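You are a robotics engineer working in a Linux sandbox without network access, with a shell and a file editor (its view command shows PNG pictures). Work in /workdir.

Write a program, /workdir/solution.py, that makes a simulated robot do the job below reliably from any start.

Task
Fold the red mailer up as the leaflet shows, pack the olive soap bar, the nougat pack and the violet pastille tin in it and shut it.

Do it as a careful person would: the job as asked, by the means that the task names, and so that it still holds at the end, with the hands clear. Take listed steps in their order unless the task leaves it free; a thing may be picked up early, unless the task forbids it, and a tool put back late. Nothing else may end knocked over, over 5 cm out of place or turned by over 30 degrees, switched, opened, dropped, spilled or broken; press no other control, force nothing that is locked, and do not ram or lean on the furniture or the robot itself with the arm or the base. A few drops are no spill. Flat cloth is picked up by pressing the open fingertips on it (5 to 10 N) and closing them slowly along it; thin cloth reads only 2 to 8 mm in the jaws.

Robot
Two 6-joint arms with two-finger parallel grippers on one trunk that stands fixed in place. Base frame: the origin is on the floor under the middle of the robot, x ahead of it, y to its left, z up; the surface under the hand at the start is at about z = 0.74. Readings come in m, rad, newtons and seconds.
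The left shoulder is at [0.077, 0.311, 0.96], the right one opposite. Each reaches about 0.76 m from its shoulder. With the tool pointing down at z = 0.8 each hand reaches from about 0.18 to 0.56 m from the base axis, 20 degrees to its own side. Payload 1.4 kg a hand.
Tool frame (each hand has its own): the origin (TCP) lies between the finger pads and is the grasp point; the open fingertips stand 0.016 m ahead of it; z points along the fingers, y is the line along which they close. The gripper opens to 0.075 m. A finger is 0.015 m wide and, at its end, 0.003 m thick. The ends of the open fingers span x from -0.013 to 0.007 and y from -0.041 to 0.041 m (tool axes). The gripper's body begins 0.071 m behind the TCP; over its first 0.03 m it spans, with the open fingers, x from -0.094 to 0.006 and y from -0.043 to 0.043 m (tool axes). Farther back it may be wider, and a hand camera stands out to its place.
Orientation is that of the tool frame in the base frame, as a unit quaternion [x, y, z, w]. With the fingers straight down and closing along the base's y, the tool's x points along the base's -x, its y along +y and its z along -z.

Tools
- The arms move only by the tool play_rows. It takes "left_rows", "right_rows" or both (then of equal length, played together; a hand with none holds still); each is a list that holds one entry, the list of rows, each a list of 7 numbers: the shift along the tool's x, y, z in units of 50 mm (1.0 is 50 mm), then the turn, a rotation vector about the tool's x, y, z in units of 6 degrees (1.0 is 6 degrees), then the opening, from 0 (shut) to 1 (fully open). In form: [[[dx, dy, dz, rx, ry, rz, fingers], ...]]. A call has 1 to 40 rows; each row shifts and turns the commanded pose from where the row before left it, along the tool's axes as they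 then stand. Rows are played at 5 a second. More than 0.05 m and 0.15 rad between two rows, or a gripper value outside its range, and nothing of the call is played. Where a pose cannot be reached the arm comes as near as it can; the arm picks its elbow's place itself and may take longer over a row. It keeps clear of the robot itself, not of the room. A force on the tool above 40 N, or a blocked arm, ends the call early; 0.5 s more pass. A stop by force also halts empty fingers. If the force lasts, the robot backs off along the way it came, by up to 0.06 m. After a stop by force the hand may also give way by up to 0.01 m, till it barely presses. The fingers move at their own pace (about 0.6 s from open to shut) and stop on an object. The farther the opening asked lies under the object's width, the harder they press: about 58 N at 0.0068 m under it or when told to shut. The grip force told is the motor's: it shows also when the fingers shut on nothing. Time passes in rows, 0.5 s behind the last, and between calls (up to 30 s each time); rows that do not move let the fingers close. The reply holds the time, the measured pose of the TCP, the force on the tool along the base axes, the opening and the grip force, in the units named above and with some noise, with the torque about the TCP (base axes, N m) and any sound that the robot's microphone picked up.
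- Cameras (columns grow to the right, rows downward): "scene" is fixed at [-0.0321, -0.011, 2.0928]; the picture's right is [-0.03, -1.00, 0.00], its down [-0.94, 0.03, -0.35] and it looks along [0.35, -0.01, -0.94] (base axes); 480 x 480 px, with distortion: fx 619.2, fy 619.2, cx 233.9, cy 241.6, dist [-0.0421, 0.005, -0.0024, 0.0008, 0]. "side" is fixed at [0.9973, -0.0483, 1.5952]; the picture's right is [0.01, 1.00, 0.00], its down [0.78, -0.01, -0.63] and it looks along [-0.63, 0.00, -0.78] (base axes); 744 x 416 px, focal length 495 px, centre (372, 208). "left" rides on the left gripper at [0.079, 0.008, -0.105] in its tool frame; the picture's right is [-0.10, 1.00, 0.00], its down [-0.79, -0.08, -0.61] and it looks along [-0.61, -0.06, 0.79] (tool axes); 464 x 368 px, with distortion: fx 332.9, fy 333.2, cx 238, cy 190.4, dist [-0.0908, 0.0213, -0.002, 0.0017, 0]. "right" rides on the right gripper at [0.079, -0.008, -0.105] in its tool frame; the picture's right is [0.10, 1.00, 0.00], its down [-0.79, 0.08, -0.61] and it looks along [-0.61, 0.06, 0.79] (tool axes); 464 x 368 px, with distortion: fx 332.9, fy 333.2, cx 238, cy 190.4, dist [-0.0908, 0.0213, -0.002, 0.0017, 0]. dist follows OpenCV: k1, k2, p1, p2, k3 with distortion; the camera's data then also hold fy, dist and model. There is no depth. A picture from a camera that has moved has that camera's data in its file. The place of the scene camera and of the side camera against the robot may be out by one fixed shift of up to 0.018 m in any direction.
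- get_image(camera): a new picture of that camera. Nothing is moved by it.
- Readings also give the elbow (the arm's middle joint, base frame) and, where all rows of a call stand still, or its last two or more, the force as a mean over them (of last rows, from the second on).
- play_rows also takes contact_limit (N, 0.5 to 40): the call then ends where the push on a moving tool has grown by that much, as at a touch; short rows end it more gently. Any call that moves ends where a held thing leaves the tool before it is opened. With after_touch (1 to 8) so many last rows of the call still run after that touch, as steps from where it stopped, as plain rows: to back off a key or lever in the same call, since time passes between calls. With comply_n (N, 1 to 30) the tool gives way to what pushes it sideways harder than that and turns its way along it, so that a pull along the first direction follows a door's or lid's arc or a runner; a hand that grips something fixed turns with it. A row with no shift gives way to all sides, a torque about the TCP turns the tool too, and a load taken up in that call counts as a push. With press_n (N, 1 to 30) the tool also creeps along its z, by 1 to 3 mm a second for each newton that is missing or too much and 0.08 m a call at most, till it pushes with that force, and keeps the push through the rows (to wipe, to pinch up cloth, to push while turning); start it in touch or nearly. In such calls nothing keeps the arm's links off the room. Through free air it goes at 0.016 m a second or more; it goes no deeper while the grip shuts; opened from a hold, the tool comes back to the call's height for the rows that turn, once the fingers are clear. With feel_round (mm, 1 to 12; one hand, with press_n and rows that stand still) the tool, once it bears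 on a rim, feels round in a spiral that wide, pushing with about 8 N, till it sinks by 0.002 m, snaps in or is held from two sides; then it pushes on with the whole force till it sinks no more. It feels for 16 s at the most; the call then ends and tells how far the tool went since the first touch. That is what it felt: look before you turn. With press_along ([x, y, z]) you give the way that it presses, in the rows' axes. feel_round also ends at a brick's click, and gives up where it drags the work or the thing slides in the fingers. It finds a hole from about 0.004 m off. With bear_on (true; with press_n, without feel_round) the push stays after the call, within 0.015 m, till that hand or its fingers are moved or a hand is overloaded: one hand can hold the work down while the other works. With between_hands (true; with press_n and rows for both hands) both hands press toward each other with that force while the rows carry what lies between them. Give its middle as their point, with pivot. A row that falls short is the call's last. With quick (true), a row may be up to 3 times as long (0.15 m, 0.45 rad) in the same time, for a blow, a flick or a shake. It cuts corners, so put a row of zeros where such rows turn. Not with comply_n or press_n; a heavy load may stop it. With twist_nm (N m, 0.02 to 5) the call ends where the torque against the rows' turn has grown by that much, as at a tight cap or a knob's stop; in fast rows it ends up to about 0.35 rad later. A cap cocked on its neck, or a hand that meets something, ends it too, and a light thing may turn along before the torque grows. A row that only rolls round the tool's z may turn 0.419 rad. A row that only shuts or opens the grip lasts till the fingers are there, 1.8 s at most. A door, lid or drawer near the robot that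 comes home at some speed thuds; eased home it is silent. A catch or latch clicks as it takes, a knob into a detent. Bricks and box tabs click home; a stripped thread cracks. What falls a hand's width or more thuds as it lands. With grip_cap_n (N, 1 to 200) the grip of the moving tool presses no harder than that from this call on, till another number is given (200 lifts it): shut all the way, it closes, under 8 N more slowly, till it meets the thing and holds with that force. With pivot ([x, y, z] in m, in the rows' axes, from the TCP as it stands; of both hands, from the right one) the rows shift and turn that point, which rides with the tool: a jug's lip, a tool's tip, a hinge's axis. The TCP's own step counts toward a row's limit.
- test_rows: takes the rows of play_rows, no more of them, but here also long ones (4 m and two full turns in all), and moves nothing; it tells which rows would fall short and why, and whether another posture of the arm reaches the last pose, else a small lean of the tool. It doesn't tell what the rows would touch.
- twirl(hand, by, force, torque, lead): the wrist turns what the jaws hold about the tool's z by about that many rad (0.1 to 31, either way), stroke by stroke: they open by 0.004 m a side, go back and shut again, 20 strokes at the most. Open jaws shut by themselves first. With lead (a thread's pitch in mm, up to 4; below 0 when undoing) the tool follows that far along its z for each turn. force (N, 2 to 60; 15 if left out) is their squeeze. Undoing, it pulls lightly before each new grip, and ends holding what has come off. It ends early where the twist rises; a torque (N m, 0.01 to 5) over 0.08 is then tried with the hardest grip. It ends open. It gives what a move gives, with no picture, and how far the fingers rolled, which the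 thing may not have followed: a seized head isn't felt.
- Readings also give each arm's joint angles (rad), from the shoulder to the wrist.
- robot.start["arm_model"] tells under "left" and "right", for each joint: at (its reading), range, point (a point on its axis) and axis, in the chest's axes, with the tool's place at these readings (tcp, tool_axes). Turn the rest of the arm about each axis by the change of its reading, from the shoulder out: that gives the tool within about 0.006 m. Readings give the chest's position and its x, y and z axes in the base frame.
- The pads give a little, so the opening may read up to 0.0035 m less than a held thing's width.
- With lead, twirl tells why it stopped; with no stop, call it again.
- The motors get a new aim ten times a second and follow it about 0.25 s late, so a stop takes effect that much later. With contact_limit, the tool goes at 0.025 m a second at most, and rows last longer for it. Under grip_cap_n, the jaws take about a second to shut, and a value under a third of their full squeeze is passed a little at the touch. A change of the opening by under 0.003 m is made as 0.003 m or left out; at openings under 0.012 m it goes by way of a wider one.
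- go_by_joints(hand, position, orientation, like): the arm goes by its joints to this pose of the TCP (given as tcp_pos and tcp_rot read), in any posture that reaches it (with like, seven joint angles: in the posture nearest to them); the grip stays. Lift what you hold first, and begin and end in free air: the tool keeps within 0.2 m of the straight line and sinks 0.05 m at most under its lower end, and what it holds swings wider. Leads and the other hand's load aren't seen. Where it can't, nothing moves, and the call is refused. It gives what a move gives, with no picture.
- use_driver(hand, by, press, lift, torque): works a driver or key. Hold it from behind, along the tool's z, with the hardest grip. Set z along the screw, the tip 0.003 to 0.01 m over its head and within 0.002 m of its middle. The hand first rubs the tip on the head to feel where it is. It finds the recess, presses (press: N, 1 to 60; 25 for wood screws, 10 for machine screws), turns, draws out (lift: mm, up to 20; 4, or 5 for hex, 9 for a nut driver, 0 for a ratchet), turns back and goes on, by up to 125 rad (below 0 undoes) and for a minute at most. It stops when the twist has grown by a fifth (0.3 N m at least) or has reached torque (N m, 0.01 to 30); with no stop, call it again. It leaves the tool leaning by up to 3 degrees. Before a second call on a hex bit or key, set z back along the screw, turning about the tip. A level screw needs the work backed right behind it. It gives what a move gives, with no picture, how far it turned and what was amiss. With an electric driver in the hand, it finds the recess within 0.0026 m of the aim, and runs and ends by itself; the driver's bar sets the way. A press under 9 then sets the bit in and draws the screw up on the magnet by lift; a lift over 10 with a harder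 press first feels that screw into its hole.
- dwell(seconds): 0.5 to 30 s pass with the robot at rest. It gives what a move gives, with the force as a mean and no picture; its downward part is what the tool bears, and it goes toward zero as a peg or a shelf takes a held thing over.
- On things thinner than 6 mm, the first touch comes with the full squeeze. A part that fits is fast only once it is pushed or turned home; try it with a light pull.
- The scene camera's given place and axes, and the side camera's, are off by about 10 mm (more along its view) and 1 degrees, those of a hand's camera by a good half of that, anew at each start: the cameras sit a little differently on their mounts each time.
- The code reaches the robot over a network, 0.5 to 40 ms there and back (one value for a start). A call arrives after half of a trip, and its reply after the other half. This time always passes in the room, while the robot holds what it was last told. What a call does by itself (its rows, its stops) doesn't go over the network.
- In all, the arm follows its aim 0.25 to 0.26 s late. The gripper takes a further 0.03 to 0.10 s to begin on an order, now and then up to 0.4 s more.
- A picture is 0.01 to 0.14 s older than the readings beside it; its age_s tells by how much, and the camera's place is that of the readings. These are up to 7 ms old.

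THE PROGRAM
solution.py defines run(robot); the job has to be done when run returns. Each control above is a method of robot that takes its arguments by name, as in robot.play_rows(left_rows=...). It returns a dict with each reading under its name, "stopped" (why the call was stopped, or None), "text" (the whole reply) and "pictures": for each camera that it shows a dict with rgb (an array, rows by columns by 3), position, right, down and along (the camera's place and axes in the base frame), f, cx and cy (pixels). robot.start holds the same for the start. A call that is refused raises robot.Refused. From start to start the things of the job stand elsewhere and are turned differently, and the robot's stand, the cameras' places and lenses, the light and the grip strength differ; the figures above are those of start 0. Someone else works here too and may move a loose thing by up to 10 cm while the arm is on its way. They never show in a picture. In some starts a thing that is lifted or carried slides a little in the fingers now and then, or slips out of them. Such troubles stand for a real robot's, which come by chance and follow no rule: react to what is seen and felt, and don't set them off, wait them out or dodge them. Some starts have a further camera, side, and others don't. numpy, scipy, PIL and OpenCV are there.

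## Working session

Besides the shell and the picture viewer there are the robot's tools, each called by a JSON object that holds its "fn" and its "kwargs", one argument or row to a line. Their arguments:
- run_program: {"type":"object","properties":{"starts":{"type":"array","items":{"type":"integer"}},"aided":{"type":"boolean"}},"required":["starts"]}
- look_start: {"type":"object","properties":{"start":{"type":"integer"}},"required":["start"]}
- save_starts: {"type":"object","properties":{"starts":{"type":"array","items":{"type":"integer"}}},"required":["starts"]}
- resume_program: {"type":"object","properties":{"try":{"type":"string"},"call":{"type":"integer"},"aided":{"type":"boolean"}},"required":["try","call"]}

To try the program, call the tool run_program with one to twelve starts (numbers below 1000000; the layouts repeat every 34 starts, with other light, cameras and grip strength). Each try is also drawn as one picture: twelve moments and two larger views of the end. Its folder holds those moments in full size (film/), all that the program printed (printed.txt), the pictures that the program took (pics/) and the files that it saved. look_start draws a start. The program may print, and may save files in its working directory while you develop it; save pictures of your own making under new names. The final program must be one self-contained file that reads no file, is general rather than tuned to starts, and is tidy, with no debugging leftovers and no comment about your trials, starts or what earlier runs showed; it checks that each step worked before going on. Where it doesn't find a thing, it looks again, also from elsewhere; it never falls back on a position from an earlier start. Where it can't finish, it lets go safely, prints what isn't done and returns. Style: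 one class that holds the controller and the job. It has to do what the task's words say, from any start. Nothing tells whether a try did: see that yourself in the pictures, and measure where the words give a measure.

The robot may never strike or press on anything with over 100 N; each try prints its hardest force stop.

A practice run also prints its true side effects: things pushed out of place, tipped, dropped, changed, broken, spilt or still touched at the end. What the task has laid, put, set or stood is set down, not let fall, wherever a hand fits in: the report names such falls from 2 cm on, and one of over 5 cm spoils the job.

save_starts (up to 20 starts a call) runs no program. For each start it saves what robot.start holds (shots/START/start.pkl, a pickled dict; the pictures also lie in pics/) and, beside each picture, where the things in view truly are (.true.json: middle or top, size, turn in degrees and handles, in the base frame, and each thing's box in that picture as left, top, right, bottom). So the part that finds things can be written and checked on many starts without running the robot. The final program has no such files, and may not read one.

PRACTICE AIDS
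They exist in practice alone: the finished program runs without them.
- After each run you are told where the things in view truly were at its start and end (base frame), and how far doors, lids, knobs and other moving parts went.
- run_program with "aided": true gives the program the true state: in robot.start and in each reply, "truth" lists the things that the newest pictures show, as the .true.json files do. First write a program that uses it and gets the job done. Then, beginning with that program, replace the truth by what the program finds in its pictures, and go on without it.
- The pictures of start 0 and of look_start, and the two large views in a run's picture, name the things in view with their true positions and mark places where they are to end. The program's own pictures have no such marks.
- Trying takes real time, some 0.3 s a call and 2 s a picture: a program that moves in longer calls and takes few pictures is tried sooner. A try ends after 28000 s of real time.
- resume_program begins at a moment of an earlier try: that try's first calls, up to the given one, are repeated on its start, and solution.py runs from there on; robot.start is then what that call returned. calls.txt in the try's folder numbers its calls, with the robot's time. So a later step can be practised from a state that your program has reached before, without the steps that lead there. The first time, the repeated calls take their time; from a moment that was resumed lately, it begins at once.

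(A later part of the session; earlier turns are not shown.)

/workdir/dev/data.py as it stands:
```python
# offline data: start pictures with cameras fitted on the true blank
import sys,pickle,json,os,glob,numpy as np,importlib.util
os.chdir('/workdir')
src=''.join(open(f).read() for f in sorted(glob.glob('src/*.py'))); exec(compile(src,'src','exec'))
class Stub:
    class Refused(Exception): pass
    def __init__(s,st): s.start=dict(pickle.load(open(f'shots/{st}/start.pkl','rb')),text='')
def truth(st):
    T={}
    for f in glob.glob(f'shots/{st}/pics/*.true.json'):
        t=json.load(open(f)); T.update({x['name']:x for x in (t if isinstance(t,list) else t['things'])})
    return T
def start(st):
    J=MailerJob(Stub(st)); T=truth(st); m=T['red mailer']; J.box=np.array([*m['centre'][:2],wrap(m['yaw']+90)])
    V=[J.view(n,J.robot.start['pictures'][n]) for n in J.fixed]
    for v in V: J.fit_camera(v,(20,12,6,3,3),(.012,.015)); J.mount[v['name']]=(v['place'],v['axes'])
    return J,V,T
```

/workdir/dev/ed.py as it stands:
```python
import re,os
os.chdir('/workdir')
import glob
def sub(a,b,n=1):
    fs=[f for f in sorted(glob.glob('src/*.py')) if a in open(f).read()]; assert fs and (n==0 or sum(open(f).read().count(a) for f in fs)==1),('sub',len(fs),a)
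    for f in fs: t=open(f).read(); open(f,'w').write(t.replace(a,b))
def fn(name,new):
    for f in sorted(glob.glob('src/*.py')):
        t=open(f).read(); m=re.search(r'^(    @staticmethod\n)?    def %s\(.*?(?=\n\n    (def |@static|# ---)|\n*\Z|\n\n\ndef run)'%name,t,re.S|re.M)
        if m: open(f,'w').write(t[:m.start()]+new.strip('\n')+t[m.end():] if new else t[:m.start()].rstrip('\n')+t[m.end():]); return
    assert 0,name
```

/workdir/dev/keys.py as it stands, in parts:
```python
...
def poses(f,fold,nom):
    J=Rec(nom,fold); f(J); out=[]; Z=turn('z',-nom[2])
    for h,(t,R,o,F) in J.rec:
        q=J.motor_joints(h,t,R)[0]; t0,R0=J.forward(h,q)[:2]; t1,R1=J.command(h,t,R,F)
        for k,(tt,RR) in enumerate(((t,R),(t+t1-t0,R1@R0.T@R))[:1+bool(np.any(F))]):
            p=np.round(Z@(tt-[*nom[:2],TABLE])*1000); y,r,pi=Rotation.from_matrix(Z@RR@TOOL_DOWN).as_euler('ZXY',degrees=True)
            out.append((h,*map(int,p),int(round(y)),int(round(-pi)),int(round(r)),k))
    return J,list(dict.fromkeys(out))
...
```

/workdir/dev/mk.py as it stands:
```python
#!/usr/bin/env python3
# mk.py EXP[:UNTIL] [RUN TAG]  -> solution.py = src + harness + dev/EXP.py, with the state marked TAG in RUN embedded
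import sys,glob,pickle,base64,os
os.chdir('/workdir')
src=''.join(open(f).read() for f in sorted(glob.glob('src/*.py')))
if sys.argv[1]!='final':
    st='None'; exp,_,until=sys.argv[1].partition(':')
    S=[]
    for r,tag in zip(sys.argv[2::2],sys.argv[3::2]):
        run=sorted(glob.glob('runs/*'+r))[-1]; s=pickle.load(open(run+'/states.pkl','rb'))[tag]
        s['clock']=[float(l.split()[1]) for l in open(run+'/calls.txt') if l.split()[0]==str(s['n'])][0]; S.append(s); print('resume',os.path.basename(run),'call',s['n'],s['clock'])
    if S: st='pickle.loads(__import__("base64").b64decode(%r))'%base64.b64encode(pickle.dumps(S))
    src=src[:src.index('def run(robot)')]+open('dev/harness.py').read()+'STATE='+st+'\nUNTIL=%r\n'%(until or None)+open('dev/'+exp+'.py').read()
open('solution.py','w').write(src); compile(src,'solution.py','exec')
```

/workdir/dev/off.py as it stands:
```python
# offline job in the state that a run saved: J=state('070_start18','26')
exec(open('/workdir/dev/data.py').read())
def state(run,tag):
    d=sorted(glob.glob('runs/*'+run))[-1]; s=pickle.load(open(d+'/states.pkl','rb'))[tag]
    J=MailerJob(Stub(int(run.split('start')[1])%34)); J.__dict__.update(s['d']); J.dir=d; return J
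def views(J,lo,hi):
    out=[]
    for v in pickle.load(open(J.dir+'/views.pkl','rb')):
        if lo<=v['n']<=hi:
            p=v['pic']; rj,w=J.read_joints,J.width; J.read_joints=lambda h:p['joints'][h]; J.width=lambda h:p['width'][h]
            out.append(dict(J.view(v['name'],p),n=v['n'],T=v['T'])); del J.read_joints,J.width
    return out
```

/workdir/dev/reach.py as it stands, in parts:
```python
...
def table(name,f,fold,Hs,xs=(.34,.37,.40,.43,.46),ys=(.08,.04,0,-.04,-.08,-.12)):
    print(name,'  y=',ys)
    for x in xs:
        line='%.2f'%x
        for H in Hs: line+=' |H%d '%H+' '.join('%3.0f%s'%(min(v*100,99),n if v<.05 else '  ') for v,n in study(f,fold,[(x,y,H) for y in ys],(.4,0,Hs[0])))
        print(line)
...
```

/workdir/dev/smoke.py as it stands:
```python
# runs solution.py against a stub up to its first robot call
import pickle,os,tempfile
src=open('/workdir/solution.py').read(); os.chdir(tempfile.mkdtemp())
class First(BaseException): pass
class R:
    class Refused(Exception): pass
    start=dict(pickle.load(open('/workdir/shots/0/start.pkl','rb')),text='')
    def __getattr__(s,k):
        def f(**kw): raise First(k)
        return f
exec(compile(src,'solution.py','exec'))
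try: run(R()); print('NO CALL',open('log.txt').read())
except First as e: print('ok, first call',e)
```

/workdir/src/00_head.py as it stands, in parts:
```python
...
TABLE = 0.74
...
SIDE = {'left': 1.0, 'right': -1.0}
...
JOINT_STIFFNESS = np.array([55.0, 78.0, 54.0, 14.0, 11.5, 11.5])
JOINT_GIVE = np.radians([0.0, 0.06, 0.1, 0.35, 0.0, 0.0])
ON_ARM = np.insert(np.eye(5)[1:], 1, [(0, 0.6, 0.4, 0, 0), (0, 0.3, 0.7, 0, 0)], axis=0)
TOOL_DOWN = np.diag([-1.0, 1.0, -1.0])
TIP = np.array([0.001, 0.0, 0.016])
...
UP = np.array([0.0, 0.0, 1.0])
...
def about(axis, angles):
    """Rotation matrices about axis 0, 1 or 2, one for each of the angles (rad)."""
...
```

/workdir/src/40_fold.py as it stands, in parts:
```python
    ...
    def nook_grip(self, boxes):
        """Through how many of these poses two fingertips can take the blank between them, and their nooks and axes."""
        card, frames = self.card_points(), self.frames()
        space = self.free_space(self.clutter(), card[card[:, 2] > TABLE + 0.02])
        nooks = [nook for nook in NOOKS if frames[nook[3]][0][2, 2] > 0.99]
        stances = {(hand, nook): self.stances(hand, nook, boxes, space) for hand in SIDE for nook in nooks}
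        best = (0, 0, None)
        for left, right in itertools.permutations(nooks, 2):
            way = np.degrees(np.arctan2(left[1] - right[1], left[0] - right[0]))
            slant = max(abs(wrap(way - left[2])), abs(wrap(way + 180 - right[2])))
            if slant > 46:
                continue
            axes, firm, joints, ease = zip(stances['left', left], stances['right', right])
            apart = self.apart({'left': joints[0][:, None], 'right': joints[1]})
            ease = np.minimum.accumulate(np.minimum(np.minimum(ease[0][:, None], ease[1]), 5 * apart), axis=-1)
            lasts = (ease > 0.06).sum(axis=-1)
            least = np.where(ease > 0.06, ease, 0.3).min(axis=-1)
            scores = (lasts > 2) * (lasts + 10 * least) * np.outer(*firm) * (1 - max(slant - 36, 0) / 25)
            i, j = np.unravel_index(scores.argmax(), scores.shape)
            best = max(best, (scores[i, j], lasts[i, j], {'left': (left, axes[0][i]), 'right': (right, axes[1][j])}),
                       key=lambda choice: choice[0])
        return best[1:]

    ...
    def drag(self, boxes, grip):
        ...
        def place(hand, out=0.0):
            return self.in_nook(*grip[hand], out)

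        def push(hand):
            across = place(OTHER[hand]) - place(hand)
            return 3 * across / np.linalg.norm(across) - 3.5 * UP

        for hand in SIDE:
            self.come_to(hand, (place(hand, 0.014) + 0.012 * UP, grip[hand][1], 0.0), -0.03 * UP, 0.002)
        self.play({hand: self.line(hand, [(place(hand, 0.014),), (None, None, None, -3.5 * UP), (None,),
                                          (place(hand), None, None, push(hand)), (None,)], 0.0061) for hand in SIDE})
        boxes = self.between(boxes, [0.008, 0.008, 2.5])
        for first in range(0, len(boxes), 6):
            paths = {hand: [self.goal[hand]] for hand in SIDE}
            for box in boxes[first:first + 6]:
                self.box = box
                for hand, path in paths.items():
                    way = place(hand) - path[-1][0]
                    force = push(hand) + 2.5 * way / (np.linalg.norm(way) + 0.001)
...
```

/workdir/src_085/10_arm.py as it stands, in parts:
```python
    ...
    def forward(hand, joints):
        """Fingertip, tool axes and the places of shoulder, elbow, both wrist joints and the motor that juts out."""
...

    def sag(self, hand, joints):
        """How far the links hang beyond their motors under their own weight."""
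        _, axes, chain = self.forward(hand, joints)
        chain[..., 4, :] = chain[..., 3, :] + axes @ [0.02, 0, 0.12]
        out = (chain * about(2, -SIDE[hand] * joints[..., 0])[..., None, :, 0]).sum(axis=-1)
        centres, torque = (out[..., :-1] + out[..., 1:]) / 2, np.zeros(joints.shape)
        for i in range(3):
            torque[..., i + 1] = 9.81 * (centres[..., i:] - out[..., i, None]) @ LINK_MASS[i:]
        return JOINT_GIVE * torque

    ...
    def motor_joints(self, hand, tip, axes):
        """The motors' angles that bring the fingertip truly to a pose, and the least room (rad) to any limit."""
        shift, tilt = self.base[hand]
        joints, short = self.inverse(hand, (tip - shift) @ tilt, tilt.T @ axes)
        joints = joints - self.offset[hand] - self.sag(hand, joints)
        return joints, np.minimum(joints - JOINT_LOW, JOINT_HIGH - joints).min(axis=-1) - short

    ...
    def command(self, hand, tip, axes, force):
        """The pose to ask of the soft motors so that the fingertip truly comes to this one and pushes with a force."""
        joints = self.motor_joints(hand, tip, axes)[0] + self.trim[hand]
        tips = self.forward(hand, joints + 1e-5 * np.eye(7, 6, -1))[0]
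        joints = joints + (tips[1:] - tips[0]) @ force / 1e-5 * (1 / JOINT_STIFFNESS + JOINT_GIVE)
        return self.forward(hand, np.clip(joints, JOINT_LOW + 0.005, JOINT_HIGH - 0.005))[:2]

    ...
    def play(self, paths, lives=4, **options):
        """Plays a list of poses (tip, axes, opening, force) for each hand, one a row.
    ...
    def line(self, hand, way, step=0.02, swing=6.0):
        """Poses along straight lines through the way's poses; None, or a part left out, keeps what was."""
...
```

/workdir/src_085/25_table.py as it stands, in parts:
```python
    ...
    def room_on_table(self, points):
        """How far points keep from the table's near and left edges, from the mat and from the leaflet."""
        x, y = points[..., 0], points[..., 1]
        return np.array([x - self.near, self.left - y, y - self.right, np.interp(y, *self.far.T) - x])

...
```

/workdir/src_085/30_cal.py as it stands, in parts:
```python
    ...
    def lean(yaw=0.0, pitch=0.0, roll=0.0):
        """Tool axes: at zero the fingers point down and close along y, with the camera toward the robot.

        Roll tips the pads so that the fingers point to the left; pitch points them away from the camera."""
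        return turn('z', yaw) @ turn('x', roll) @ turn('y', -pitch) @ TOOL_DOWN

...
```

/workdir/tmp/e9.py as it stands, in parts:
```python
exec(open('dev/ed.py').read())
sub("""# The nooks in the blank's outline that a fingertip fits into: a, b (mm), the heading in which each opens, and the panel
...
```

```bash
cd /workdir && cat > tmp/rho.py <<'E'
__name__='x'
exec(open('/workdir/dev/off.py').read())
J=state('089_start3418','2'); h='left'; np.set_printoptions(precision=1,suppress=True,linewidth=200)
for p in [(.3,.2),(.4,.2),(.5,.15),(.55,.1),(.4,0),(.3,0)]:
    tip=np.array([*p,TABLE]); d=np.array([p[0]-.06,p[1]-.3,0]); d/=np.linalg.norm(d); print(p,'radial out; rows roll, cols yaw -120..60')
    for roll in (0,12,-12,24,-24):
        row=[]
        for yaw in range(-120,61,20):
            q,room=J.motor_joints(h,tip,J.lean(yaw,0,roll)); t=J.forward(h,q+1e-5*np.eye(7,6,-1))[0]; Jc=(t[1:]-t[0])/1e-5
            C=Jc.T@np.diag(1/JOINT_STIFFNESS+JOINT_GIVE)@Jc; row.append(C[2]@d/C[2,2] if room>.06 else np.nan)
        print('  ',roll,np.array(row),'Czz %.1f'%(C[2,2]*1e3))
E
python3 tmp/rho.py; grep -n "def lean" -A6 src/*.py
```

```text
(0.3, 0.2) radial out; rows roll, cols yaw -120..60
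   0 [1.5 1.3 1.  0.8 0.7 0.7 0.7 0.8 1.  1.3] Czz 1.3
   12 [2.  1.9 1.6 1.2 0.8 0.5 0.2 0.1 0.1 0.3] Czz 1.4
   -12 [0.4 0.2 0.1 0.1 0.3 0.5 0.9 1.2 1.5 1.8] Czz 1.6
   24 [ 1.9  1.8  1.6  1.2  0.7  0.2 -0.2 -0.4 -0.5 -0.4] Czz 2.0
   -24 [-0.3 -0.5 -0.5 -0.4 -0.1  0.3  0.7  1.2  1.5  1.7] Czz 2.1
(0.4, 0.2) radial out; rows roll, cols yaw -120..60
   0 [1.2 1.  0.9 0.7 0.7 0.6 0.6 0.7 0.8 0.9] Czz 2.3
   12 [1.5 1.4 1.2 1.  0.8 0.6 0.4 0.3 0.3 0.4] Czz 2.4
   -12 [0.6 0.4 0.3 0.3 0.4 0.5 0.7 0.9 1.1 1.3] Czz 2.6
   24 [ 1.5  1.4  1.3  1.1  0.8  0.5  0.2 -0.  -0.1 -0.1] Czz 2.9
   -24 [ 0.  -0.1 -0.1 -0.1  0.1  0.3  0.6  0.9  1.1  1.3] Czz 3.2
(0.5, 0.15) radial out; rows roll, cols yaw -120..60
   0 [0.8 0.7 0.6 0.5 0.5 0.5 0.5 0.5 0.6 0.7] Czz 3.9
   12 [1.  1.  0.9 0.7 0.6 0.4 nan nan nan nan] Czz 3.9
   -12 [0.4 nan nan nan nan 0.4 0.5 0.7 0.8 0.9] Czz 4.3
   24 [1.1 1.  0.9 0.8 0.6 0.4 nan nan nan nan] Czz 3.7
   -24 [nan nan nan nan nan 0.3 0.5 0.7 0.9 1. ] Czz 5.0
(0.55, 0.1) radial out; rows roll, cols yaw -120..60
   0 [nan nan nan nan nan nan nan nan nan nan] Czz 4.8
   12 [0.8 0.8 0.7 nan nan nan nan nan nan nan] Czz 3.9
   -12 [nan nan nan nan nan nan nan nan 0.7 0.8] Czz 5.6
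   24 [0.9 0.9 0.8 0.6 nan nan nan nan nan nan] Czz 3.7
   -24 [nan nan nan nan nan nan nan 0.6 0.8 0.9] Czz 6.3
(0.4, 0) radial out; rows roll, cols yaw -120..60
   0 [0.7 0.6 0.6 0.5 0.5 0.5 0.6 0.6 0.7 0.8] Czz 3.8
   12 [1.  0.9 0.7 0.6 0.4 0.3 0.3 0.3 0.3 0.5] Czz 3.8
   -12 [0.3 0.3 0.3 0.3 0.5 0.6 0.7 0.9 1.  1.1] Czz 4.3
   24 [1.1 1.  0.8 0.6 0.4 nan nan nan nan nan] Czz 3.8
   -24 [nan nan nan nan 0.4 0.6 0.8 0.9 1.  1.1] Czz 5.1
(0.3, 0) radial out; rows roll, cols yaw -120..60
   0 [0.8 0.7 0.6 0.6 0.6 0.6 0.7 0.8 1.  1.1] Czz 2.8
   12 [1.2 1.  0.8 0.6 0.5 0.3 0.3 0.4 0.5 0.6] Czz 2.8
   -12 [0.3 0.3 0.4 0.5 0.6 0.8 1.  1.1 1.3 1.3] Czz 3.3
   24 [ 1.2  1.1  0.8  0.5  0.3  0.1 -0.1 -0.1  0.   0.2] Czz 3.2
   -24 [-0.1 -0.   0.1  0.3  0.6  0.8  1.   1.2  1.3  1.3] Czz 4.1
src/30_cal.py:5:    def lean(yaw=0.0, pitch=0.0, roll=0.0):
src/30_cal.py-6-        """Tool axes: at zero the fingers point down and close along y, with the camera toward the robot.
src/30_cal.py-7-
src/30_cal.py-8-        Roll tips the pads so that the fingers point to the left; pitch points them away from the camera."""
src/30_cal.py-9-        return turn('z', yaw) @ turn('x', roll) @ turn('y', -pitch) @ TOOL_DOWN
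src/30_cal.py-10-
src/30_cal.py-11-    def viewpoints(self, hand, count):
```

```bash
cd /workdir && cat > tmp/e10.py <<'E'
exec(open('dev/ed.py').read())
sub("""JOINT_GIVE = np.radians([0.0, 0.06, 0.1, 0.35, 0.0, 0.0])
""","""JOINT_GIVE = np.radians([0.0, 0.06, 0.1, 0.35, 0.0, 0.0])
JOINT_SOFTNESS = 1 / JOINT_STIFFNESS + JOINT_GIVE
""")
sub("""        tips = self.forward(hand, joints + 1e-5 * np.eye(7, 6, -1))[0]
        joints = joints + (tips[1:] - tips[0]) @ force / 1e-5 * (1 / JOINT_STIFFNESS + JOINT_GIVE)
""","""        joints = joints + self.levers(hand, joints) @ force * JOINT_SOFTNESS
""")
sub("""    def sag(self, hand, joints):""","""    def levers(self, hand, joints):
        \"\"\"How the fingertip moves (m per rad) with each joint.\"\"\"
        tips = self.forward(hand, joints[..., None, :] + 1e-5 * np.eye(7, 6, -1))[0]
        return (tips[..., 1:, :] - tips[..., :1, :]) / 1e-5

    def sag(self, hand, joints):""")
fn('stances','''    def digs_in(self, hand, joints, tips):
        """By how many N each N of friction makes the soft arm press harder as its fingertip slides along the table."""
        ways, levers = np.gradient(tips, axis=0), self.levers(hand, joints)
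        rises = np.einsum('...j,...jk->...k', levers[..., 2] * JOINT_SOFTNESS, levers)
        return (rises * ways).sum(axis=-1) / (np.linalg.norm(ways, axis=-1) + 1e-6) / rises[..., 2]

    def stances(self, hand, nook, boxes, space):
        """The best ways for a fingertip to stand in a nook while the blank goes through these poses.

        Gives for each the tool's axes, how sure it is (a finger that leans may ride up on the card, one that digs in
        sticks fast), and pose by pose the motors' angles and how easily it is taken."""
        tips = boxes * [1, 1, 0] + about(2, np.radians(boxes[:, 2])) @ [nook[0] / 1000, nook[1] / 1000, TABLE]
        leans = np.array(list(itertools.product(SIDE[hand] * np.arange(-120, 61, 20), (0, -12, 12, -24, 24, -34, 34))))
        axes = np.array([self.lean(yaw, 0, roll) for yaw, roll in leans])[:, None]
        joints = self.motor_joints(hand, tips, axes)[0]
        room = np.minimum(self.room_on_table(tips).min(axis=0), space(tips + 0.016 * UP) - 0.008)
        ease = np.minimum(self.ease(hand, tips, axes, space), 10 * room)
        ease[:, 0] = np.minimum(ease[:, 0], self.ease(hand, tips[0] + 0.04 * UP, axes[:, 0], space))
        ease = np.minimum.accumulate(np.minimum(ease, 0.3), axis=1)
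        digs = (self.digs_in(hand, joints, tips) * (ease > 0.06)).max(axis=1)
        sure = (1 - np.abs(leans[:, 1] / 38) ** 3) * np.interp(digs, [0.5, 0.8, 1.1, 2], [1, 0.8, 0.3, 0.1])
        best = np.argsort(-sure * ((ease > 0.06).sum(axis=1) + 10 * np.maximum(ease, 0).mean(axis=1)))[:12]
        return axes[best, 0], sure[best], joints[best], ease[best]
''')
sub("axes, firm, joints, ease = zip","axes, sure, joints, ease = zip")
sub("np.outer(*firm)","np.outer(*sure)")
sub("""        self.play({hand: self.line(hand, [(place(hand, 0.014),), (None, None, None, -3.5 * UP), (None,),
                                          (place(hand), None, None, push(hand)), (None,)], 0.0061) for hand in SIDE})""",
"""        landing = [(None, None, None, -force * UP) for force in (0.7, 1.4, 2.3, 3.5, 3.5)]
        self.play({hand: self.line(hand, [(place(hand, 0.014),), *landing, (place(hand), None, None, push(hand)),
                                          (None,)], 0.005) for hand in SIDE})""")
E
python3 tmp/e10.py; export OMP_NUM_THREADS=1; (python3 dev/grips.py 0,1,2,3,4,5,6,7,8,9,10,11,12,13,14,15,16 > tmp/g1.txt 2>&1 &) ; python3 dev/grips.py 17,18,19,20,21,22,23,24,25,26,27,28,29,30,31,32,33 > tmp/g2.txt 2>&1; sleep 15; cat tmp/g1.txt tmp/g2.txt | tr -s ' '
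```

```text
0 (357 -85 -1) | l-61,145/0 r61,-145/0 ->-66 l[-1 2 4 5 6 6 5] r[-8 -8 -7 -6 -4 -2 0] 
1 (399 63 28) | l-61,145/12 r61,-145/12 ->-58 l[0 2 3 4 5 5 4 4] r[-8 -9 -9 -9 -8 -6 -3 1] 
2 (308 -10 -18) | l-61,145/12 r61,-145/0 ->-60 l[3 4 4 5 5 5 4 4] r[-10 -11 -11 -10 -8 -5 -1 2] 
3 (457 -190 114) | l223,-84/0 r-61,145/12 ->159 l[-7 -8 -7 -6 -5 -3 -2] r[4 4 4 5 5 4 4] | l61,-145/12 r-112,0/12 ->-111 l[-9 -9 -8 -7 -5 -2 1 3 5] r[ 4 3 3 2 1 0 -1 -2 -2] | l-112,0/0 r61,145/12 ->-66 l[-7 -7 -7 -7 -7 -6 -5] r[5 5 4 4 3 2 2] 
4 (473 91 -34) | l-61,145/0 r61,-145/0 ->-66 l[6 6 6 5 5 4 4] r[-6 -6 -5 -5 -4 -3 -2] 
5 (390 12 -18) | l-61,145/0 r61,-145/0 ->-66 l[2 3 4 5 5 5 5] r[-6 -5 -3 -1 0 2 3] 
6 (415 -80 -0) | l-61,145/0 r61,-145/0 ->-66 l[-1 1 4 5 6 6 6] r[-8 -8 -8 -7 -6 -4 -2] 
7 (360 35 -15) | l-61,145/0 r61,-145/0 ->-66 l[5 6 6 6 6 5 5] r[-9 -8 -6 -4 -2 0 2] 
8 (434 68 14) | l-61,145/0 r61,-145/12 ->-63 l[1 4 5 5 5 5] r[ -8 -9 -10 -10 -10 -7] 
9 (508 111 -114) | l-112,0/0 r223,-84/0 ->-66 l[ -7 -8 -9 -10 -10 -11 -11] r[-2 0 2 3 4 5 5] 
10 (326 44 4) | l-61,145/12 r61,-145/0 ->-63 l[4 5 5 5 5 4] r[-10 -11 -10 -7 -3 1] 
11 (529 -88 163) | l-61,-145/24 r223,84/12 ->-93 l[ -6 -8 -9 -11 -11 -9 -4] r[-7 -4 -1 2 4 4 4] | l-61,145/12 r61,-145/0 ->-66 l[ -6 -6 -7 -8 -8 -9 -10] r[-8 -7 -7 -6 -4 -3 -2] 
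12 (460 -246 88) | l61,145/12 r-61,-145/12 ->-21 l[-7 -6 -4 0 3 5] r[ -6 -8 -10 -13 -13 -10] | l-61,145/0 r61,-145/0 ->-66 l[3 4 5 6 6 6 6] r[-12 -11 -10 -8 -5 -3 0] 
13 (482 33 155) | l-61,-145/12 r223,84/0 ->-89 l[ -5 -8 -10 -12 -13 -12 -7] r[-5 -4 -2 2 6 7 6] | l-61,145/12 r61,-145/0 ->-66 l[-6 -7 -7 -8 -8 -9 -9] r[-6 -5 -5 -4 -3 -3 -2] 
14 (528 -177 166) | l61,-145/12 r-61,145/24 ->-114 l[-7 -7 -7 -6 -4 -2 0 3] r[7 6 5 4 3 2 1 1] | l-112,0/12 r61,-145/0 ->-66 l[-7 -8 -8 -8 -8 -8 -7] r[-12 -13 -12 -11 -9 -6 -3] 
15 (354 -54 29) | l-112,0/12 r61,-145/0 ->-66 l[-8 -9 -8 -7 -3 1 3] r[-6 -6 -6 -5 -2 1 4] 
16 (332 4 6) | l-61,145/0 r61,-145/0 ->-66 l[1 4 6 7 7 6 6] r[-11 -10 -9 -6 -2 1 4] 
17 (444 1 -13) | l-61,145/0 r61,-145/0 ->-66 l[2 3 4 5 5 5 5] r[-8 -8 -8 -7 -5 -3 -1] 
18 (462 79 -5) | l-61,145/0 r61,-145/0 ->-54 l[5 6 7 7 7 6 6] r[-7 -7 -6 -6 -5 -4 -2] | l-112,0/0 r223,-84/0 ->-70 l[3 3 4 4 4 4 5] r[-7 -7 -8 -8 -8 -8 -8] 
19 (391 -47 -9) | l-112,0/0 r61,-145/0 ->-66 l[-9 -6 -5 -3 -1 2 3] r[-5 -5 -4 -4 -3 -1 0] 
20 (384 35 -13) | l-61,145/12 r61,-145/0 ->-66 l[5 6 6 6 6 6 6] r[-9 -8 -6 -5 -3 0 1] 
21 (335 -104 -12) | l-61,145/0 r61,-145/0 ->-66 l[1 3 4 5 6 6 5] r[-13 -12 -11 -8 -5 -2 1] 
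22 (450 -53 -9) | l-61,145/0 r61,-145/0 ->-66 l[0 2 4 5 6 6 6] r[ -9 -10 -10 -9 -7 -5 -3] 
23 (406 74 -8) | l-61,145/12 r61,-145/0 ->-66 l[5 6 7 7 7 6 5] r[-7 -7 -6 -5 -3 -1 1] 
24 (376 -58 -16) | l-61,145/12 r61,-145/0 ->-66 l[5 6 7 7 7 7 6] r[-11 -11 -10 -9 -7 -4 -2] 
25 (387 -15 -20) | l-61,145/0 r61,-145/0 ->-66 l[5 6 6 6 6 6 5] r[-10 -9 -8 -7 -5 -3 -1] 
26 (413 -55 -15) | l-112,0/0 r61,-145/0 ->-66 l[-7 -6 -5 -3 -1 1 2] r[-6 -6 -6 -5 -4 -2 0] 
27 (454 23 -6) | l-112,0/0 r61,-145/0 ->-64 l[-6 -5 -4 -2 1 3] r[-6 -6 -6 -6 -5 -3] 
28 (482 -129 -22) | l-61,145/12 r61,-145/0 ->-64 l[0 1 2 3 4 5] r[-8 -9 -8 -8 -7 -6] 
29 (370 33 -91) | l-61,145/0 r223,-84/0 ->-66 l[6 6 5 4 3 2 2] r[1 2 3 4 5 5 5] 
30 (399 -76 -7) | l-61,145/0 r61,-145/0 ->-66 l[2 4 6 6 7 6 6] r[-10 -11 -11 -10 -8 -6 -3] 
31 (431 69 -40) | l-61,145/0 r61,-145/0 ->-66 l[-5 6 5 5 5 4 4] r[-9 1 -7 -7 -6 -5 -5] 
32 (498 -54 -117) | l-112,0/12 r61,145/12 ->-66 l[-7 -7 -7 -7 -6 -4 -3] r[ 6 5 3 2 1 -1 -2] 
33 (490 -77 100) | l61,145/0 r-61,-145/24 ->-18 l[-6 -5 -2 2 5 5] r[ -6 -7 -9 -10 -9 -5] | l-61,145/12 r61,-145/0 ->-66 l[5 5 6 6 6 6 6] r[-9 -8 -7 -5 -3 -1 1] 
```

```bash
cd /workdir && cat > tmp/e11.py <<'E'
exec(open('dev/ed.py').read())
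sub("""            scores = (lasts > 2) * (lasts + 10 * least) * np.outer(*sure) * (1 - max(slant - 36, 0) / 25)""",
"""            gains = (lasts > 2) * (lasts + 10 * least + 3 * (lasts == len(boxes)))
            scores = gains * np.outer(*sure) * (1 - max(slant - 30, 0) / 35)""")
E
python3 tmp/e11.py; export OMP_NUM_THREADS=1; (python3 dev/grips.py 0,1,2,3,4,5,6,7,8,9,10,11,12,13,14,15,16 > tmp/g1.txt 2>&1 &) ; python3 dev/grips.py 17,18,19,20,21,22,23,24,25,26,27,28,29,30,31,32,33 > tmp/g2.txt 2>&1; sleep 10; cat tmp/g1.txt tmp/g2.txt | sed -E 's/ [lr]\[[^]]*\]//g' | grep -vE '^[0-9]+ \([^)]*\) \| l-61,145/[0-9]+ r61,-145/[0-9]+ ->-66 $';  python3 dev/mk.py "full:raising the front" && python3 dev/smoke.py 2>&1 | tail -3
```

```text
2 (308 -10 -18) | l-61,145/12 r61,-145/0 ->-60 
3 (457 -190 114) | l223,-84/0 r-61,145/12 ->159 | l61,-145/12 r-112,0/12 ->-111 | l-112,0/0 r61,145/12 ->-66 
9 (508 111 -114) | l-61,145/24 r223,-84/0 ->-66 
11 (529 -88 163) | l-61,-145/24 r223,84/12 ->-93 | l-61,145/12 r61,-145/0 ->-66 
12 (460 -246 88) | l61,145/12 r-61,-145/12 ->-21 | l-61,145/0 r61,-145/0 ->-66 
13 (482 33 155) | l-61,-145/12 r223,84/0 ->-89 | l-61,145/12 r61,-145/0 ->-66 
14 (528 -177 166) | l61,-145/12 r-61,145/24 ->-114 | l-112,0/12 r61,-145/0 ->-66 
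15 (354 -54 29) | l-112,0/12 r61,-145/0 ->-66 
18 (462 79 -5) | l-61,145/0 r61,-145/0 ->-54 | l-61,145/12 r223,-84/0 ->-70 
27 (454 23 -6) | l-61,145/0 r61,-145/0 ->-59 
28 (482 -129 -22) | l-61,145/12 r61,-145/0 ->-64 
29 (370 33 -91) | l-61,145/0 r223,-84/0 ->-66 
32 (498 -54 -117) | l-112,0/12 r61,145/12 ->-66 
33 (490 -77 100) | l61,145/0 r-61,-145/24 ->-18 | l-61,145/0 r61,-145/0 ->-66 
ok, first call play_rows
```

{"fn": "run_program", "kwargs": {
  "starts": [3403,3409,6811,6812,6813,6814,3415,3418,3432,6833,3402,3410],
  "aided": true
}}

```text
start 3403: the program ran to its end; ended at 301 s after 198 calls; force stops 0; side effects: none; picture: runs/090_start3403/film.png
truly, at the start (base frame, m): red mailer middle [0.46, -0.189, 0.741], turned 24.0 degrees; olive soap bar middle [0.378, 0.127, 0.748], turned 115.0 degrees; red mailer inside top [0.458, -0.185, 0.743], turned 24.0 degrees; nougat pack middle [0.558, -0.375, 0.748], turned -121.0 degrees; violet pastille tin middle [0.677, 0.062, 0.748], turned -92.0 degrees; red mailer left outer wall middle [0.346, -0.24, 0.741], turned to -0.0 degrees (shut 90.0, open 0.0); red mailer left wall top middle [0.314, -0.255, 0.741], turned to -0.0 degrees (shut 90.0, open 0.0); red mailer left back ear middle [0.321, -0.159, 0.741], turned to 0.0 degrees (shut 90.0, open 0.0); red mailer left inner wall middle [0.283, -0.269, 0.741], turned to -0.0 degrees (shut 90.0, open 0.0); red mailer tuck flap middle [0.357, 0.039, 0.741], turned to -0.0 degrees (shut 90.0, open 0.0); red mailer left lid wing middle [0.294, -0.078, 0.741], turned to 0.0 degrees (shut 90.0, open 0.0); red mailer left front ear middle [0.391, -0.312, 0.741], turned to -0.0 degrees (shut 90.0, open 0.0); red mailer lid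 middle [0.39, -0.035, 0.741], turned to -0.0 degrees (shut 90.0, open 0.0); red mailer back wall middle [0.424, -0.111, 0.741], turned to -0.0 degrees (shut 90.0, open 0.0); red mailer front wall middle [0.495, -0.267, 0.741], turned to 0.0 degrees (shut 90.0, open 0.0); red mailer right lid wing middle [0.486, 0.009, 0.741], turned to 0.0 degrees (shut 90.0, open 0.0)
truly, at the end (base frame, m): red mailer middle [0.417, -0.047, 0.742], turned -161.0 degrees; olive soap bar middle [0.592, 0.191, 0.748], turned 70.0 degrees; red mailer inside top [0.418, -0.05, 0.743], turned -161.0 degrees; nougat pack middle [0.601, -0.371, 0.748], turned -70.0 degrees; violet pastille tin middle [0.677, 0.062, 0.748], turned -92.0 degrees
truly, parts that move: red mailer left outer wall turns from 90 (shut) to 0 (open) degrees: -0 at the start, -0 to 1 on the way, -0 at the end; red mailer left wall top turns from 90 (shut) to 0 (open) degrees: -0 at the start, -0 to 0.1 on the way, 0.1 at the end; red mailer left back ear turns from 90 (shut) to 0 (open) degrees: 0 at the start, 0 to 0 on the way, 0 at the end; red mailer left inner wall turns from 90 (shut) to 0 (open) degrees: -0 at the start, -0 to -0 on the way, 0 at the end; red mailer tuck flap turns from 90 (shut) to 0 (open) degrees: -0 at the start, -0 to -0 on the way, 0 at the end; red mailer left lid wing turns from 90 (shut) to 0 (open) degrees: 0 at the start, 0 to 0 on the way, 0 at the end; red mailer left front ear turns from 90 (shut) to 0 (open) degrees: -0 at the start, -0.1 to -0 on the way, 0 at the end; red mailer lid turns from 90 (shut) to 0 (open) degrees: -0 at the start, -0 to -0 on the way, -0 at the end
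While moving the nougat pack aside: the right hand does not get to its place

start 3409: the program ran to its end; ended at 164 s after 83 calls; force stops 0; side effects: none; picture: runs/090_start3409/film.png
truly, at the start (base frame, m): red mailer middle [0.51, 0.11, 0.741], turned 156.0 degrees; olive soap bar middle [0.642, 0.305, 0.748], turned 20.0 degrees; red mailer inside top [0.508, 0.106, 0.743], turned 156.0 degrees; nougat pack middle [0.548, -0.198, 0.748], turned -34.0 degrees; violet pastille tin middle [0.4, 0.336, 0.748], turned -42.0 degrees; red mailer right lid wing middle [0.345, -0.003, 0.741], turned to 0.0 degrees (shut 90.0, open 0.0); red mailer tuck flap middle [0.408, -0.118, 0.741], turned to -0.0 degrees (shut 90.0, open 0.0); red mailer right inner wall middle [0.332, 0.189, 0.741], turned to -0.0 degrees (shut 90.0, open 0.0); red mailer lid middle [0.441, -0.045, 0.741], turned to -0.0 degrees (shut 90.0, open 0.0); red mailer right wall top middle [0.364, 0.175, 0.741], turned to -0.0 degrees (shut 90.0, open 0.0); red mailer right front ear middle [0.44, 0.233, 0.741], turned to -0.0 degrees (shut 90.0, open 0.0); red mailer right outer wall middle [0.395, 0.161, 0.741], turned to -0.0 degrees (shut 90.0, open 0.0); red mailer right back ear middle [0.372, 0.079, 0.741], turned to 0.0 degrees (shut 90.0, open 0.0); red mailer back wall middle [0.475, 0.031, 0.741], turned to -0.0 degrees (shut 90.0, open 0.0); red mailer left lid wing middle [0.537, -0.088, 0.741], turned to 0.0 degrees (shut 90.0, open 0.0); red mailer front wall middle [0.544, 0.188, 0.741], turned to 0.0 degrees (shut 90.0, open 0.0)
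truly, at the end (base frame, m): red mailer middle [0.446, 0.121, 0.742], turned -156.0 degrees; olive soap bar middle [0.642, 0.305, 0.748], turned 20.0 degrees; red mailer inside top [0.448, 0.117, 0.743], turned -156.0 degrees; nougat pack middle [0.553, -0.216, 0.748], turned -70.0 degrees; violet pastille tin middle [0.4, 0.336, 0.748], turned -42.0 degrees
truly, parts that move: red mailer right lid wing turns from 90 (shut) to 0 (open) degrees: 0 at the start, 0 to 0 on the way, 0 at the end; red mailer tuck flap turns from 90 (shut) to 0 (open) degrees: -0 at the start, -0 to -0 on the way, 0 at the end; red mailer right inner wall turns from 90 (shut) to 0 (open) degrees: -0 at the start, -0 to -0 on the way, -0 at the end; red mailer lid turns from 90 (shut) to 0 (open) degrees: -0 at the start, -0 to -0 on the way, -0 at the end; red mailer right wall top turns from 90 (shut) to 0 (open) degrees: -0 at the start, -0 to -0 on the way, -0 at the end; red mailer right front ear turns from 90 (shut) to 0 (open) degrees: -0 at the start, -0 to -0 on the way, -0 at the end; red mailer right outer wall turns from 90 (shut) to 0 (open) degrees: -0 at the start, -0 to -0 on the way, -0 at the end; red mailer right back ear turns from 90 (shut) to 0 (open) degrees: 0 at the start, 0 to 0 on the way, 0 at the end

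start 6811: the program ran to its end; ended at 229 s after 151 calls; force stops 0; side effects: none; picture: runs/090_start6811/film.png
truly, at the start (base frame, m): red mailer middle [0.531, -0.088, 0.741], turned 73.0 degrees; olive soap bar middle [0.451, 0.244, 0.748], turned -168.0 degrees; red mailer inside top [0.527, -0.087, 0.743], turned 73.0 degrees; nougat pack middle [0.359, -0.323, 0.748], turned -116.0 degrees; violet pastille tin middle [0.354, 0.169, 0.748], turned 8.0 degrees; red mailer left lid wing middle [0.338, -0.139, 0.741], turned to 0.0 degrees (shut 90.0, open 0.0); red mailer lid middle [0.368, -0.038, 0.741], turned to -0.0 degrees (shut 90.0, open 0.0); red mailer tuck flap middle [0.292, -0.015, 0.741], turned to -0.0 degrees (shut 90.0, open 0.0); red mailer left back ear middle [0.417, -0.172, 0.741], turned to 0.0 degrees (shut 90.0, open 0.0); red mailer right lid wing middle [0.399, 0.062, 0.741], turned to 0.0 degrees (shut 90.0, open 0.0); red mailer back wall middle [0.449, -0.063, 0.741], turned to -0.0 degrees (shut 90.0, open 0.0); red mailer left outer wall middle [0.494, -0.207, 0.741], turned to -0.0 degrees (shut 90.0, open 0.0); red mailer left wall top middle [0.484, -0.241, 0.741], turned to 0.0 degrees (shut 90.0, open 0.0); red mailer left inner wall middle [0.474, -0.273, 0.741], turned to 0.0 degrees (shut 90.0, open 0.0); red mailer right back ear middle [0.483, 0.046, 0.741], turned to 0.0 degrees (shut 90.0, open 0.0); small tower leg middle [0.349, -0.414, 0.766], turned -90.0 degrees
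truly, at the end (base frame, m): red mailer middle [0.422, 0.018, 0.742], turned -156.0 degrees; olive soap bar middle [0.602, 0.231, 0.748], turned -130.0 degrees; red mailer inside top [0.424, 0.014, 0.743], turned -156.0 degrees; nougat pack middle [0.359, -0.323, 0.748], turned -116.0 degrees; violet pastille tin middle [0.666, 0.164, 0.749], turned 47.0 degrees; red mailer front wall middle [0.387, 0.095, 0.742], turned to 0.0 degrees (shut 90.0, open 0.0); small tower leg middle [0.349, -0.546, 0.766], turned 0.0 degrees; red mailer left front ear middle [0.491, 0.141, 0.742], turned to -0.0 degrees (shut 90.0, open 0.0)
truly, parts that move: red mailer left lid wing turns from 90 (shut) to 0 (open) degrees: 0 at the start, 0 to 0 on the way, 0 at the end; red mailer lid turns from 90 (shut) to 0 (open) degrees: -0 at the start, -0 to -0 on the way, -0 at the end; red mailer tuck flap turns from 90 (shut) to 0 (open) degrees: -0 at the start, -0 to 0.1 on the way, 0.1 at the end; red mailer left back ear turns from 90 (shut) to 0 (open) degrees: 0 at the start, 0 to 0 on the way, 0 at the end; red mailer right lid wing turns from 90 (shut) to 0 (open) degrees: 0 at the start, 0 to 0 on the way, 0 at the end; red mailer back wall turns from 90 (shut) to 0 (open) degrees: -0 at the start, -0 to -0 on the way, -0 at the end; red mailer left outer wall turns from 90 (shut) to 0 (open) degrees: -0 at the start, -0 to -0 on the way, -0 at the end; red mailer left wall top turns from 90 (shut) to 0 (open) degrees: 0 at the start, 0 to 0 on the way, 0 at the end

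start 6812: the program ran to its end; ended at 192 s after 123 calls; force stops 0; side effects: none; picture: runs/090_start6812/film.png
truly, at the start (base frame, m): red mailer middle [0.463, -0.247, 0.741], turned -2.0 degrees; olive soap bar middle [0.412, 0.178, 0.748], turned -151.0 degrees; red mailer inside top [0.463, -0.243, 0.743], turned -2.0 degrees; nougat pack middle [0.359, -0.417, 0.748], turned 88.0 degrees; violet pastille tin middle [0.331, 0.04, 0.748], turned 84.0 degrees; red mailer left inner wall middle [0.269, -0.241, 0.741], turned to 0.0 degrees (shut 90.0, open 0.0); red mailer left lid wing middle [0.362, -0.074, 0.741], turned to 0.0 degrees (shut 90.0, open 0.0); red mailer left wall top middle [0.303, -0.242, 0.741], turned to 0.0 degrees (shut 90.0, open 0.0); red mailer left front ear middle [0.347, -0.327, 0.741], turned to -0.0 degrees (shut 90.0, open 0.0); red mailer left outer wall middle [0.338, -0.243, 0.741], turned to -0.0 degrees (shut 90.0, open 0.0); small tower leg middle [0.299, -0.464, 0.766], turned -90.0 degrees; red mailer tuck flap middle [0.47, 0.003, 0.741], turned to -0.0 degrees (shut 90.0, open 0.0); red mailer left back ear middle [0.351, -0.159, 0.741], turned to 0.0 degrees (shut 90.0, open 0.0); red mailer lid middle [0.467, -0.077, 0.741], turned to -0.0 degrees (shut 90.0, open 0.0); tower arch middle [0.368, -0.485, 0.762], turned -90.0 degrees; red mailer front wall middle [0.46, -0.332, 0.741], turned to 0.0 degrees (shut 90.0, open 0.0)
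truly, at the end (base frame, m): red mailer middle [0.405, -0.035, 0.742], turned -155.0 degrees; olive soap bar middle [0.412, 0.178, 0.748], turned -151.0 degrees; red mailer inside top [0.407, -0.039, 0.743], turned -155.0 degrees; nougat pack middle [0.359, -0.417, 0.748], turned 88.0 degrees; violet pastille tin middle [0.306, 0.173, 0.749], turned 59.0 degrees; small tower leg middle [0.299, -0.464, 0.766], turned -90.0 degrees; small tower leg middle [0.305, -0.533, 0.766], turned 90.0 degrees; small tower leg middle [0.299, -0.596, 0.766], turned 0.0 degrees; small tower leg middle [0.299, -0.653, 0.766], turned -90.0 degrees
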